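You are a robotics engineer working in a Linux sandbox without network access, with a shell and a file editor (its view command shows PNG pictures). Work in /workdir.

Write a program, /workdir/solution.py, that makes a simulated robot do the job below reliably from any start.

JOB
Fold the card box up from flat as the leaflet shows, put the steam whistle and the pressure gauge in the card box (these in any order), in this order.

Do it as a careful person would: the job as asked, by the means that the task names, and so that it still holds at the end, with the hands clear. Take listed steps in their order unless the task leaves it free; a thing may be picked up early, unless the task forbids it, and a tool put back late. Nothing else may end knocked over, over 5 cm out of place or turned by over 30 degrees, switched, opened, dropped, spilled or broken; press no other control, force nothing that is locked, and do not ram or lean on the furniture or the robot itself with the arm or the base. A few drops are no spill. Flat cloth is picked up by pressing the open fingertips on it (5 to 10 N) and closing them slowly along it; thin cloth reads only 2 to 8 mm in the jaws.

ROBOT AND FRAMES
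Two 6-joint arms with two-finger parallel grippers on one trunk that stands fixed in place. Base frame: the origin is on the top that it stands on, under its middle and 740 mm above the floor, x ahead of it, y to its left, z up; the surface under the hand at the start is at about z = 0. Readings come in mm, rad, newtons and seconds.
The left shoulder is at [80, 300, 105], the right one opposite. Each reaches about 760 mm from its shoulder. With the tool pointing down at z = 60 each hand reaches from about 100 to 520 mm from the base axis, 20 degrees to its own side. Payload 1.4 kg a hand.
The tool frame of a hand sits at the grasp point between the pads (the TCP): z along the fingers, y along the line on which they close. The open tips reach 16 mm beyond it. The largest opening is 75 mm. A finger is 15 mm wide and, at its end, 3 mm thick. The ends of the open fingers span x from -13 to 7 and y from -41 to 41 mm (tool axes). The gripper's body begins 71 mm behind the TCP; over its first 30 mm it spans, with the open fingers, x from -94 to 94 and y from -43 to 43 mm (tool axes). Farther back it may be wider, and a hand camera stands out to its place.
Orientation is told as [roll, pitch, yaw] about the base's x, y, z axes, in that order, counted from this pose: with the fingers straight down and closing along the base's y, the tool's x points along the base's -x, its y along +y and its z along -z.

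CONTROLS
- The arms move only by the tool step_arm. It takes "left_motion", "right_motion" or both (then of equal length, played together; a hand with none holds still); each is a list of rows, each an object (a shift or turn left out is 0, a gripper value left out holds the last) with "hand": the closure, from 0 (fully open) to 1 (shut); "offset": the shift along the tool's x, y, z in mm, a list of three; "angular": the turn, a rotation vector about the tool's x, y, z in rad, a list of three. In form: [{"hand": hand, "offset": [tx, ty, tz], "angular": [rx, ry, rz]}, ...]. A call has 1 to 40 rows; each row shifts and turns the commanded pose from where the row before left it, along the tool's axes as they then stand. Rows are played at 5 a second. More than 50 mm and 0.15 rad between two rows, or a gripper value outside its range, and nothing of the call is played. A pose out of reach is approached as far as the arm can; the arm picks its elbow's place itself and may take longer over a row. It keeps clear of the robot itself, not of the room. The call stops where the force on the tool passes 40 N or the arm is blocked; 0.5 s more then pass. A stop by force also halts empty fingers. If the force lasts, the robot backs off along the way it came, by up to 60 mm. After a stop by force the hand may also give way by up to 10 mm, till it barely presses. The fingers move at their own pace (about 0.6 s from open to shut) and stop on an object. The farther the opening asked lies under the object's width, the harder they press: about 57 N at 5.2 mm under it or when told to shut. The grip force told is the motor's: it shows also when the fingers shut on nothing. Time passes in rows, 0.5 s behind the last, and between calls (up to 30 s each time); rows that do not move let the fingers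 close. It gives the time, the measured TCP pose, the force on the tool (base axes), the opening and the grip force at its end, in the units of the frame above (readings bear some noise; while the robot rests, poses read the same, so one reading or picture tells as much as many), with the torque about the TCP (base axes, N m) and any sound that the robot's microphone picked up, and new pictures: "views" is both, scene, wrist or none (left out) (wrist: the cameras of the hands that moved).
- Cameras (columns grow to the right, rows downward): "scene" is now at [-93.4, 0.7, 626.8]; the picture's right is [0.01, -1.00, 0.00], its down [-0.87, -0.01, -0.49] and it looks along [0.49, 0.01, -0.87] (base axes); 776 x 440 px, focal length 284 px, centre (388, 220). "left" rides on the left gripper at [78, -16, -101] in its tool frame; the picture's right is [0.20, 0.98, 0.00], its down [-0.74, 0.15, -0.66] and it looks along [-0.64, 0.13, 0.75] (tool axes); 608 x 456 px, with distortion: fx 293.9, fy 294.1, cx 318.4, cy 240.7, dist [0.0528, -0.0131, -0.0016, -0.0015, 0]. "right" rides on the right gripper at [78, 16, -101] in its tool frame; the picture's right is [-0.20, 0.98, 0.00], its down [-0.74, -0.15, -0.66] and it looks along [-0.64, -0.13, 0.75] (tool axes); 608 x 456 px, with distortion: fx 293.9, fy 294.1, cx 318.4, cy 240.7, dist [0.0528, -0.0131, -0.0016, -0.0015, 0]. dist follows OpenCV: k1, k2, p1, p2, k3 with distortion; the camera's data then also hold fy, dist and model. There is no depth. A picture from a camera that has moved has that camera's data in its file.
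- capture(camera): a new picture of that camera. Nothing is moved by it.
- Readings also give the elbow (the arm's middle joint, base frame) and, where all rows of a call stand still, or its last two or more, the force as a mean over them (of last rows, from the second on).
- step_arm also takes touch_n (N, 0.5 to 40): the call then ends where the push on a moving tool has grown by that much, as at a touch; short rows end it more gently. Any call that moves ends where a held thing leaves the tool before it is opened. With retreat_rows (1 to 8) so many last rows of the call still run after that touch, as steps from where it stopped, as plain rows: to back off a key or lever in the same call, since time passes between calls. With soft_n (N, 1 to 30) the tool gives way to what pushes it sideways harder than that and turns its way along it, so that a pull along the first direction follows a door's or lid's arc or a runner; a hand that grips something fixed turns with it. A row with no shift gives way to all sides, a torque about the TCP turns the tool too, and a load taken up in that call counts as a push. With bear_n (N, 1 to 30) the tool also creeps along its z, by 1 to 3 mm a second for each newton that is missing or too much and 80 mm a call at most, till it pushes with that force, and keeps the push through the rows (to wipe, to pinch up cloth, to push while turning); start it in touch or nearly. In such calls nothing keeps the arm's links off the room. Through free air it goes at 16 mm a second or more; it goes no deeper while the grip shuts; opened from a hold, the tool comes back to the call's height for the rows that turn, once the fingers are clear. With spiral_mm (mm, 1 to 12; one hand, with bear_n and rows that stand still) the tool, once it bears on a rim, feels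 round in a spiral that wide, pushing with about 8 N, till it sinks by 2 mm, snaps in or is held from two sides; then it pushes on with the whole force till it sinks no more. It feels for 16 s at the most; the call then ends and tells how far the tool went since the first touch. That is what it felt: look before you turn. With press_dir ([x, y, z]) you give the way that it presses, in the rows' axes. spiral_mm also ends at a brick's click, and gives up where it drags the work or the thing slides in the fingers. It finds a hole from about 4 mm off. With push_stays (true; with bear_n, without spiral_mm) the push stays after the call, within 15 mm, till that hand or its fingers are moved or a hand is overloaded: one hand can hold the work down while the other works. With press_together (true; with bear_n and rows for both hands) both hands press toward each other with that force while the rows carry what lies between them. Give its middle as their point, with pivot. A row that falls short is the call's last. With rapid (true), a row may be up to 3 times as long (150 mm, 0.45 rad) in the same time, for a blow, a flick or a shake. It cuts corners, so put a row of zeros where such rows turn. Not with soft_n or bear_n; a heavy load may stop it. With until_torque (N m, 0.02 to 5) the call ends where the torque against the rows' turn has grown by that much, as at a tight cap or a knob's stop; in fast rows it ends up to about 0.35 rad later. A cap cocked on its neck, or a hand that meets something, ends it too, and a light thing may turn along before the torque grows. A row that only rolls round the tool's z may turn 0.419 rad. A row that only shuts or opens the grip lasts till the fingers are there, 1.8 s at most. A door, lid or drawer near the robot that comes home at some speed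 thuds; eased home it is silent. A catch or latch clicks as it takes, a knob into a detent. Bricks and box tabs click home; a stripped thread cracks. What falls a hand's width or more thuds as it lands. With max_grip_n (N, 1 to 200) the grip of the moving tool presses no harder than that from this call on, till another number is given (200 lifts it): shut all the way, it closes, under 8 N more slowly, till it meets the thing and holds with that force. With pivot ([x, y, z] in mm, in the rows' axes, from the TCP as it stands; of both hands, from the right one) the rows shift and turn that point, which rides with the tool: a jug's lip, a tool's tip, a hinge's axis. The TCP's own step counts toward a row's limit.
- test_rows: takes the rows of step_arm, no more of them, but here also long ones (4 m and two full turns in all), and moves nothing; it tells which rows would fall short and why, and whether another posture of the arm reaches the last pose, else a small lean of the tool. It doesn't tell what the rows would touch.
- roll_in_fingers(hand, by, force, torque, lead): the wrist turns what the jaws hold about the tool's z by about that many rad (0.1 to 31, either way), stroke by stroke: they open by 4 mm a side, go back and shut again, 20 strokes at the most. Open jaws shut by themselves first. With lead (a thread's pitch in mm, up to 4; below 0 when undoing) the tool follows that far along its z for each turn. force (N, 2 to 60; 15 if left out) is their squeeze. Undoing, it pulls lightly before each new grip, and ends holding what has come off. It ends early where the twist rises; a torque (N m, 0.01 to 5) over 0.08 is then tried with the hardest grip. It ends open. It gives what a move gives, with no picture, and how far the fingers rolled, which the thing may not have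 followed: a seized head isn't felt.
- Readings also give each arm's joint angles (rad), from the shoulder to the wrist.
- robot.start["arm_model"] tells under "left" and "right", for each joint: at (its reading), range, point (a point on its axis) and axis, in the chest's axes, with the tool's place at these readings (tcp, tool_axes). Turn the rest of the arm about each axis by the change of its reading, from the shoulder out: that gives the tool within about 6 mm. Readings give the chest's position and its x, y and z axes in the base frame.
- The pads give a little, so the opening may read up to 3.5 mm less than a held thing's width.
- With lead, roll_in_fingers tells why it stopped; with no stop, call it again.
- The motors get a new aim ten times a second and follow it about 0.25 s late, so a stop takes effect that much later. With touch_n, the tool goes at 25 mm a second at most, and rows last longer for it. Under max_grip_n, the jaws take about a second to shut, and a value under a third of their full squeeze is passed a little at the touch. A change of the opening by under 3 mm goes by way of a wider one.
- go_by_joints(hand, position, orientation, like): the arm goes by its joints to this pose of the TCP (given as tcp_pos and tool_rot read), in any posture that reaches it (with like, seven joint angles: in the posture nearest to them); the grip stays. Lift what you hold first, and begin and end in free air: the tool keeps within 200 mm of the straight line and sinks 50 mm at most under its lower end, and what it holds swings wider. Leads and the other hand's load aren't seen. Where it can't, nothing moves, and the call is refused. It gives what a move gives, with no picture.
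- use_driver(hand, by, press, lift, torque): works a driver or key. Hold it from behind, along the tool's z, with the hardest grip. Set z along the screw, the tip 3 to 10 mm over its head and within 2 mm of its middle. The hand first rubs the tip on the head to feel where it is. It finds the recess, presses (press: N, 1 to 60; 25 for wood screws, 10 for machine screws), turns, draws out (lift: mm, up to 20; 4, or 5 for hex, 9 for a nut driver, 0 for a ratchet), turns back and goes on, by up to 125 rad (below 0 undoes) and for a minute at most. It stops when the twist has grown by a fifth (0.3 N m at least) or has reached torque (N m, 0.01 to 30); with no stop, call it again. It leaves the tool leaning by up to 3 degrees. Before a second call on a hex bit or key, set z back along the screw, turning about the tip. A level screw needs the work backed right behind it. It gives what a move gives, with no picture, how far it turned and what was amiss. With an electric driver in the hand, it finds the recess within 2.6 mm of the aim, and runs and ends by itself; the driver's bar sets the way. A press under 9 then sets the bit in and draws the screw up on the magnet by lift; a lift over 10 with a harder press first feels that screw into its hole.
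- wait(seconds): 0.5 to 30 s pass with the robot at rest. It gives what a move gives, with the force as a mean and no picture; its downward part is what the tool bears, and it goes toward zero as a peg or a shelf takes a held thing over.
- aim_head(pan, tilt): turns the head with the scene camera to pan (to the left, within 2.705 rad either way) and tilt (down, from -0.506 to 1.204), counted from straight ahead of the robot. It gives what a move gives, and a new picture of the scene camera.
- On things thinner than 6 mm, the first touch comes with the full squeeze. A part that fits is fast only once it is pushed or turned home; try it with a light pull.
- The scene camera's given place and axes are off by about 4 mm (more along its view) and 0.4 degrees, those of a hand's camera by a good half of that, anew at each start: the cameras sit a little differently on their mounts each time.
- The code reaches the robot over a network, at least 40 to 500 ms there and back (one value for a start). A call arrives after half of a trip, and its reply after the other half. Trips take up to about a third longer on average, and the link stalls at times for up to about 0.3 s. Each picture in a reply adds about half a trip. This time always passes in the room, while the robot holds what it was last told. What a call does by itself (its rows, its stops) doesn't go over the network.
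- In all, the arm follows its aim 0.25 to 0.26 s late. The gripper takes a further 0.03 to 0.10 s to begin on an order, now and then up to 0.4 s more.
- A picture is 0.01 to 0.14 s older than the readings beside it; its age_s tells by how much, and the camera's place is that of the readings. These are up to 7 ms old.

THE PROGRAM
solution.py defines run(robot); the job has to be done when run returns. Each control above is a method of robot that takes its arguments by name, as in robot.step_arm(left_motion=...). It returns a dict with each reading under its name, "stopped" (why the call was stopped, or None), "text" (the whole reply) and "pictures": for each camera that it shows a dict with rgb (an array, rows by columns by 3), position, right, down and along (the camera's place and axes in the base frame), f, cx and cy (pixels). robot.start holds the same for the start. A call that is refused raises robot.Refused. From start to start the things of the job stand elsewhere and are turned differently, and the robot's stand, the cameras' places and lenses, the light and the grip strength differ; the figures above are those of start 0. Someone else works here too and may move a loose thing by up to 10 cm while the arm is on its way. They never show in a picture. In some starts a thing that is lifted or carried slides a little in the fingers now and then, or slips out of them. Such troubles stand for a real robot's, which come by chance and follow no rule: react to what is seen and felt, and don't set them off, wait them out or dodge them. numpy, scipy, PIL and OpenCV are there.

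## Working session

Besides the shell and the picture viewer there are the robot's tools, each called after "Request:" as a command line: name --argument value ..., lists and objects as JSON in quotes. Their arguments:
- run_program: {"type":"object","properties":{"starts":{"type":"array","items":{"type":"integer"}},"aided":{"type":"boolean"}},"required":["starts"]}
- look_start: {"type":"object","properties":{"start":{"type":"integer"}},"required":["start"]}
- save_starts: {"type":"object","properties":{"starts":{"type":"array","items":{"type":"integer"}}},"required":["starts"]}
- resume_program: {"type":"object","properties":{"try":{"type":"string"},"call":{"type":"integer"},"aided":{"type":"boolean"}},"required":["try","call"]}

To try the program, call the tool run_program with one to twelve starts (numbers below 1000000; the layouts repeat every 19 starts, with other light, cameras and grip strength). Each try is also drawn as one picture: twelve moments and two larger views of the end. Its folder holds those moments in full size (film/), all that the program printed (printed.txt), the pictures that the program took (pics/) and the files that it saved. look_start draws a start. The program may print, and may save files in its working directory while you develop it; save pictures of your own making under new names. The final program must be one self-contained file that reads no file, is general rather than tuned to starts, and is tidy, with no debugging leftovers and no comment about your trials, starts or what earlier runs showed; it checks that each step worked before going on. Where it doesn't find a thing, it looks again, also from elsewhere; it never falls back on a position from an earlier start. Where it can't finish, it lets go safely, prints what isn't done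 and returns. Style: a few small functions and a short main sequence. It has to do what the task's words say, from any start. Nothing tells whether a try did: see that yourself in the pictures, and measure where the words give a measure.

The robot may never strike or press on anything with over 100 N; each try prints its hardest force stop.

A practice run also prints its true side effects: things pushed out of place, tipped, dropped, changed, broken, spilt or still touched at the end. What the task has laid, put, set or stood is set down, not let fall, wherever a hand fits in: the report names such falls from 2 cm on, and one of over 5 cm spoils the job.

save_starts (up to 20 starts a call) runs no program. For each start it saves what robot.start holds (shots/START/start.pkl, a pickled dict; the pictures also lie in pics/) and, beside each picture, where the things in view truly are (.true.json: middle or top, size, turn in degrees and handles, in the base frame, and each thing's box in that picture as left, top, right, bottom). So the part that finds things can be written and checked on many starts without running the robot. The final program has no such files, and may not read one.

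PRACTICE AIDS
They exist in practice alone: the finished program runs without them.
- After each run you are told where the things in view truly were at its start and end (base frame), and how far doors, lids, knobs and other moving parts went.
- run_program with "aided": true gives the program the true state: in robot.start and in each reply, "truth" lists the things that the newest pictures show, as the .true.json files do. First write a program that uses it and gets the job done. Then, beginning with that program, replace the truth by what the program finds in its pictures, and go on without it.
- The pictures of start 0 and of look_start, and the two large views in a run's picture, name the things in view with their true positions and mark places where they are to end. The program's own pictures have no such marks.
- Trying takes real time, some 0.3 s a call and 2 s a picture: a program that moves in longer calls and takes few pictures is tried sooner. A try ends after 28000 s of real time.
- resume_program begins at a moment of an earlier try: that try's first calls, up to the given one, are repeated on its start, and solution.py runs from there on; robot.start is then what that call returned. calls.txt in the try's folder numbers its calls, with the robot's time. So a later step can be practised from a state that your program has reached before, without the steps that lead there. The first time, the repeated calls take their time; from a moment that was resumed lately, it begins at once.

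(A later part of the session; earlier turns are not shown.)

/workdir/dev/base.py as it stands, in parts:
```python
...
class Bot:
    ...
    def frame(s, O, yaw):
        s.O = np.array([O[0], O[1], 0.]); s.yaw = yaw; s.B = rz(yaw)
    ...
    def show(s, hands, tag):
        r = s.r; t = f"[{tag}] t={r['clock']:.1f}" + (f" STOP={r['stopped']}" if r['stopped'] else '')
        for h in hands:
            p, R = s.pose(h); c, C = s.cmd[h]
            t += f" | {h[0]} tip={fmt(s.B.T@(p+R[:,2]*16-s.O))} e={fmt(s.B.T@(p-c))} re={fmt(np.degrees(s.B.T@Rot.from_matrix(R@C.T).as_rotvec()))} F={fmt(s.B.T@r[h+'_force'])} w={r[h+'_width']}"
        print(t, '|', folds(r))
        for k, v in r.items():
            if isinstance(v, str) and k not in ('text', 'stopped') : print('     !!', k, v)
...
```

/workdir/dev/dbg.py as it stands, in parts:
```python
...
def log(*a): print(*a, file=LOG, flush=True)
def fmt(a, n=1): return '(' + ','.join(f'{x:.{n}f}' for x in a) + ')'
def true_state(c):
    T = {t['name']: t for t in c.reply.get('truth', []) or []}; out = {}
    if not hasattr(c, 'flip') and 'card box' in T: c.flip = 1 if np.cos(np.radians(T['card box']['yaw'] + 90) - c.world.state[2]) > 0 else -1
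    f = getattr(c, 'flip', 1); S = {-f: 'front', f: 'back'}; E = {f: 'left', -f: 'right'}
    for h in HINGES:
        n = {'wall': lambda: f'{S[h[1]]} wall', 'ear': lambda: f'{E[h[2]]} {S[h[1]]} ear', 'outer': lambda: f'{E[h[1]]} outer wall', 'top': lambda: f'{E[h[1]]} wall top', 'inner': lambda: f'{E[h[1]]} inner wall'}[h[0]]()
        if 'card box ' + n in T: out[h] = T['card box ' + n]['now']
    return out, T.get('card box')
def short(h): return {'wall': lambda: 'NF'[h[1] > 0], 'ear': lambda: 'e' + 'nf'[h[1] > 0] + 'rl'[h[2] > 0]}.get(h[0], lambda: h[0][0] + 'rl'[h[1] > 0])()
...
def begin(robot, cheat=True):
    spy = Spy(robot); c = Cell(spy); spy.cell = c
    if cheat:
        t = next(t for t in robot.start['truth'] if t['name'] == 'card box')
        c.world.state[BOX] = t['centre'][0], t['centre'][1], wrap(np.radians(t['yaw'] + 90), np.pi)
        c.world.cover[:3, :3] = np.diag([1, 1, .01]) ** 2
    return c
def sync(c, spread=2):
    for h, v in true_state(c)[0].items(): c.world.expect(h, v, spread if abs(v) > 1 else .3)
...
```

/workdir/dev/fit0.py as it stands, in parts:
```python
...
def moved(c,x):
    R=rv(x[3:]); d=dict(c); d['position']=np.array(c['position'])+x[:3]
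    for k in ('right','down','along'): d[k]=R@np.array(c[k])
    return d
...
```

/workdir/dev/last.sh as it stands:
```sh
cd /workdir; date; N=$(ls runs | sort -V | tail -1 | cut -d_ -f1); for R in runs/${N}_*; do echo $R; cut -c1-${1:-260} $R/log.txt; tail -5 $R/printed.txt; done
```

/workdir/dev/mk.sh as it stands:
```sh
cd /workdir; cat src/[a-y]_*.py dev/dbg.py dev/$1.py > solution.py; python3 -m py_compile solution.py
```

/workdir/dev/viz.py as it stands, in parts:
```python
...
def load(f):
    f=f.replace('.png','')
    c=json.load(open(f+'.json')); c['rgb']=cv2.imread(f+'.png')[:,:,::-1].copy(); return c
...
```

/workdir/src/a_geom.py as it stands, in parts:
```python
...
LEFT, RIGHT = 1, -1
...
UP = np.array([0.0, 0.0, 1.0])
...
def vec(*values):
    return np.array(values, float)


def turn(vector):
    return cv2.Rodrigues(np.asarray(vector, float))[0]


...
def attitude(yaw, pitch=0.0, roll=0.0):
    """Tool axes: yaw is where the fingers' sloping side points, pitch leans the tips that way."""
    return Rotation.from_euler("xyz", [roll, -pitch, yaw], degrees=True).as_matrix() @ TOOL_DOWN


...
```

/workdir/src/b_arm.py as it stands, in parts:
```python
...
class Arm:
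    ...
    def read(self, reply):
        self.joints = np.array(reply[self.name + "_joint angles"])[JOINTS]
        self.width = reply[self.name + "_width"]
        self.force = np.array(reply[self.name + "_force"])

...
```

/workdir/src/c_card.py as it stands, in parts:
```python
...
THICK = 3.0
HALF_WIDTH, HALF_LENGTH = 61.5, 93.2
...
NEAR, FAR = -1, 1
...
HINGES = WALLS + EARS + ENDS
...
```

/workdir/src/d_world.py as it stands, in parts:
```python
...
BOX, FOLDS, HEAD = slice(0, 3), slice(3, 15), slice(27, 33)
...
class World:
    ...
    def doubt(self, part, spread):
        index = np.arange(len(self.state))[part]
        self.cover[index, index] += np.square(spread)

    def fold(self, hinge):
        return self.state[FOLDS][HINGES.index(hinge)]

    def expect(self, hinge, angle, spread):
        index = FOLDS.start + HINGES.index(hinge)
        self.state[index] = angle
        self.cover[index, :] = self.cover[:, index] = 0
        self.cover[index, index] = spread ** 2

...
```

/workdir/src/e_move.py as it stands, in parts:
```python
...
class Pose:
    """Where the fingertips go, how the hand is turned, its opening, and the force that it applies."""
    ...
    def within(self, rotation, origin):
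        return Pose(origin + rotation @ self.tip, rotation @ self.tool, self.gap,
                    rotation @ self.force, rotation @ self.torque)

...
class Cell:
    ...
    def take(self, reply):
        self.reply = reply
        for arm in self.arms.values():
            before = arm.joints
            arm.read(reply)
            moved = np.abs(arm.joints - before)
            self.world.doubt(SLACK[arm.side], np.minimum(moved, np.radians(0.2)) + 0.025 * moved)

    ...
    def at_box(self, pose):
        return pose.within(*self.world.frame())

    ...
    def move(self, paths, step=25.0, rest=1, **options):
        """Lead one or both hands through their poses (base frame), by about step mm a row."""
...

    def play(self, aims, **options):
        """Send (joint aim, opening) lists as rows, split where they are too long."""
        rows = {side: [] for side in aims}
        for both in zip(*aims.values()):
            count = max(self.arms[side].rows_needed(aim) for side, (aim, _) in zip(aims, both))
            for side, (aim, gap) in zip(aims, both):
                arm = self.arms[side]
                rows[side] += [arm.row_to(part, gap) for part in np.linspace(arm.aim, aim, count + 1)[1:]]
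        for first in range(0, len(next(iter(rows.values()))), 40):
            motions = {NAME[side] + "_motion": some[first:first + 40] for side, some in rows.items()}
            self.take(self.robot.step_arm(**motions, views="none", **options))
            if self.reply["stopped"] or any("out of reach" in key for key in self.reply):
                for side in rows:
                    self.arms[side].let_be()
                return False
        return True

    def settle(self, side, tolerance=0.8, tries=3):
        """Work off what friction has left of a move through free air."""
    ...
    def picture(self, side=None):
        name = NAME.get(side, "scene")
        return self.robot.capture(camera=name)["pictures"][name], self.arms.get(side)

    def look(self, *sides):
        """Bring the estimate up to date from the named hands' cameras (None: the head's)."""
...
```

Request:
run_program --starts '[0]' --aided true

```text
start 0: the program ran to its end; ended at 30 s after 23 calls; force stops 0; side effects: none; picture: runs/015_start0/film.png
truly, at the start (base frame, mm): card box middle [286.0, -50.0, 2.0], turned -73.0 degrees; steam whistle middle [429.0, 269.0, 14.0], turned 179.0 degrees; card box inside top [290.0, -49.0, 3.0], turned -73.0 degrees; pressure gauge middle [302.0, -314.0, 12.0], turned -52.0 degrees; card box right inner wall middle [335.0, -214.0, 2.0], turned to 0.0 degrees (shut 90.0, open 0.0); card box right wall top middle [327.0, -189.0, 2.0], turned to 0.0 degrees (shut 90.0, open 0.0); card box right outer wall middle [319.0, -162.0, 2.0], turned to 0.0 degrees (shut 90.0, open 0.0); card box right back ear middle [400.0, -138.0, 2.0], turned to 0.0 degrees (shut 90.0, open 0.0); card box right front ear middle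 [238.0, -186.0, 2.0], turned to 0.0 degrees (shut 90.0, open 0.0); card box left back ear middle [333.0, 86.0, 2.0], turned to 0.0 degrees (shut 90.0, open 0.0); card box left inner wall middle [237.0, 115.0, 2.0], turned to 0.0 degrees (shut 90.0, open 0.0); card box left wall top middle [244.0, 89.0, 2.0], turned to 0.0 degrees (shut 90.0, open 0.0); card box back wall middle [368.0, -25.0, 2.0], turned to 0.0 degrees (shut 90.0, open 0.0); card box left outer wall middle [252.0, 63.0, 2.0], turned to 0.0 degrees (shut 90.0, open 0.0); card box front wall middle [204.0, -74.0, 2.0], turned to 0.0 degrees (shut 90.0, open 0.0); box leaflet middle [605.0, 37.0, 133.0], turned -88.0 degrees
truly, at the end (base frame, mm): card box middle [293.0, -48.0, 2.0], turned -74.0 degrees; steam whistle middle [429.0, 269.0, 14.0], turned 179.0 degrees; card box inside top [296.0, -47.0, 3.0], turned -74.0 degrees; pressure gauge middle [302.0, -314.0, 12.0], turned -52.0 degrees; card box front wall middle [211.0, -72.0, 5.0], turned to 7.5 degrees (shut 90.0, open 0.0); card box left front ear middle [179.0, 40.0, 5.0], turned to 0.1 degrees (shut 90.0, open 0.0); card box right front ear middle [245.0, -184.0, 5.0], turned to 0.1 degrees (shut 90.0, open 0.0); card box right inner wall middle [341.0, -213.0, 2.0], turned to -0.0 degrees (shut 90.0, open 0.0); card box right outer wall middle [326.0, -161.0, 2.0], turned to 0.0 degrees (shut 90.0, open 0.0); card box right wall top middle [334.0, -187.0, 2.0], turned to -0.0 degrees (shut 90.0, open 0.0); card box back wall middle [375.0, -24.0, 2.0], turned to -0.0 degrees (shut 90.0, open 0.0); card box right back ear middle [407.0, -136.0, 2.0], turned to 0.0 degrees (shut 90.0, open 0.0); card box left back ear middle [340.0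, 88.0, 2.0], turned to 0.0 degrees (shut 90.0, open 0.0); box leaflet middle [605.0, 37.0, 133.0], turned -88.0 degrees
truly, parts that move: card box right inner wall turns from 90 (shut) to 0 (open) degrees: 0 at the start, 0 to 0 on the way, -0 at the end; card box right wall top turns from 90 (shut) to 0 (open) degrees: 0 at the start, 0 to 0 on the way, -0 at the end; card box right outer wall turns from 90 (shut) to 0 (open) degrees: 0 at the start, 0 to 0 on the way, 0 at the end; card box right back ear turns from 90 (shut) to 0 (open) degrees: 0 at the start, 0 to 0 on the way, 0 at the end; card box right front ear turns from 90 (shut) to 0 (open) degrees: 0 at the start, 0 to 0.1 on the way, 0.1 at the end; card box left back ear turns from 90 (shut) to 0 (open) degrees: 0 at the start, 0 to 0 on the way, 0 at the end; card box left inner wall turns from 90 (shut) to 0 (open) degrees: 0 at the start, 0 to 0 on the way, -0 at the end; card box left wall top turns from 90 (shut) to 0 (open) degrees: 0 at the start, 0 to 0 on the way, -0 at the end
```

```bash
cd /workdir; sh dev/last.sh
```

```text
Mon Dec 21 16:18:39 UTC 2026
runs/015_start0
[press] 13s #10 | l (-84.3,-0.1,-3.1) e=(-1.3,-0.1,-4.6) F=(1,-1,21) w=70 |  box=286,-50,2,-73,0
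[grip] 14s #11 | l (-80.7,-0.2,-2.6) e=(-1.7,-0.3,-4.3) F=(-1,1,21) w=63 |  box=284,-50,2,-73,0
[roll] 17s #12 | l (-60.6,1.0,6.8) e=(9.2,1.0,-12.1) F=(1,-1,22) w=33 | N=7 box=284,-50,2,-73,0
[up] 20s #14 | l (-99.4,6.7,52.3) e=(0.7,0.9,-0.7) F=(-1,-0,2) w=66 | N=7 box=284,-50,2,-73,0
True
True
[before] 25s #19 | l (-115.4,-0.4,13.1) e=(-0.4,-0.6,0.0) F=(-1,-2,0) w=24 | N=7 box=284,-50,2,-73,0
[under] 27s #20 | l (-97.6,0.0,11.6) e=(0.8,0.0,-0.9) F=(-1,-1,-0) w=24 | N=7 box=284,-50,2,-73,0
[pinch] 30s #22 | l (-86.5,0.9,26.7) e=(0.5,0.9,-0.2) F=(-2,-2,-1) w=0 | N=8 box=293,-48,2,-74,0
EXC Trouble("a pose is out of the left arm's reach") [('run', 652), ('main', 691), ('move', 559)] c.move({H: [B(pinch(s, x, r, 0, P)) for x in np.linspace(a, top, 2+int(abs(top-a)/7))]}, step=12); show(c, f'bend {top}', H); log('    ', c.reply['lef
```

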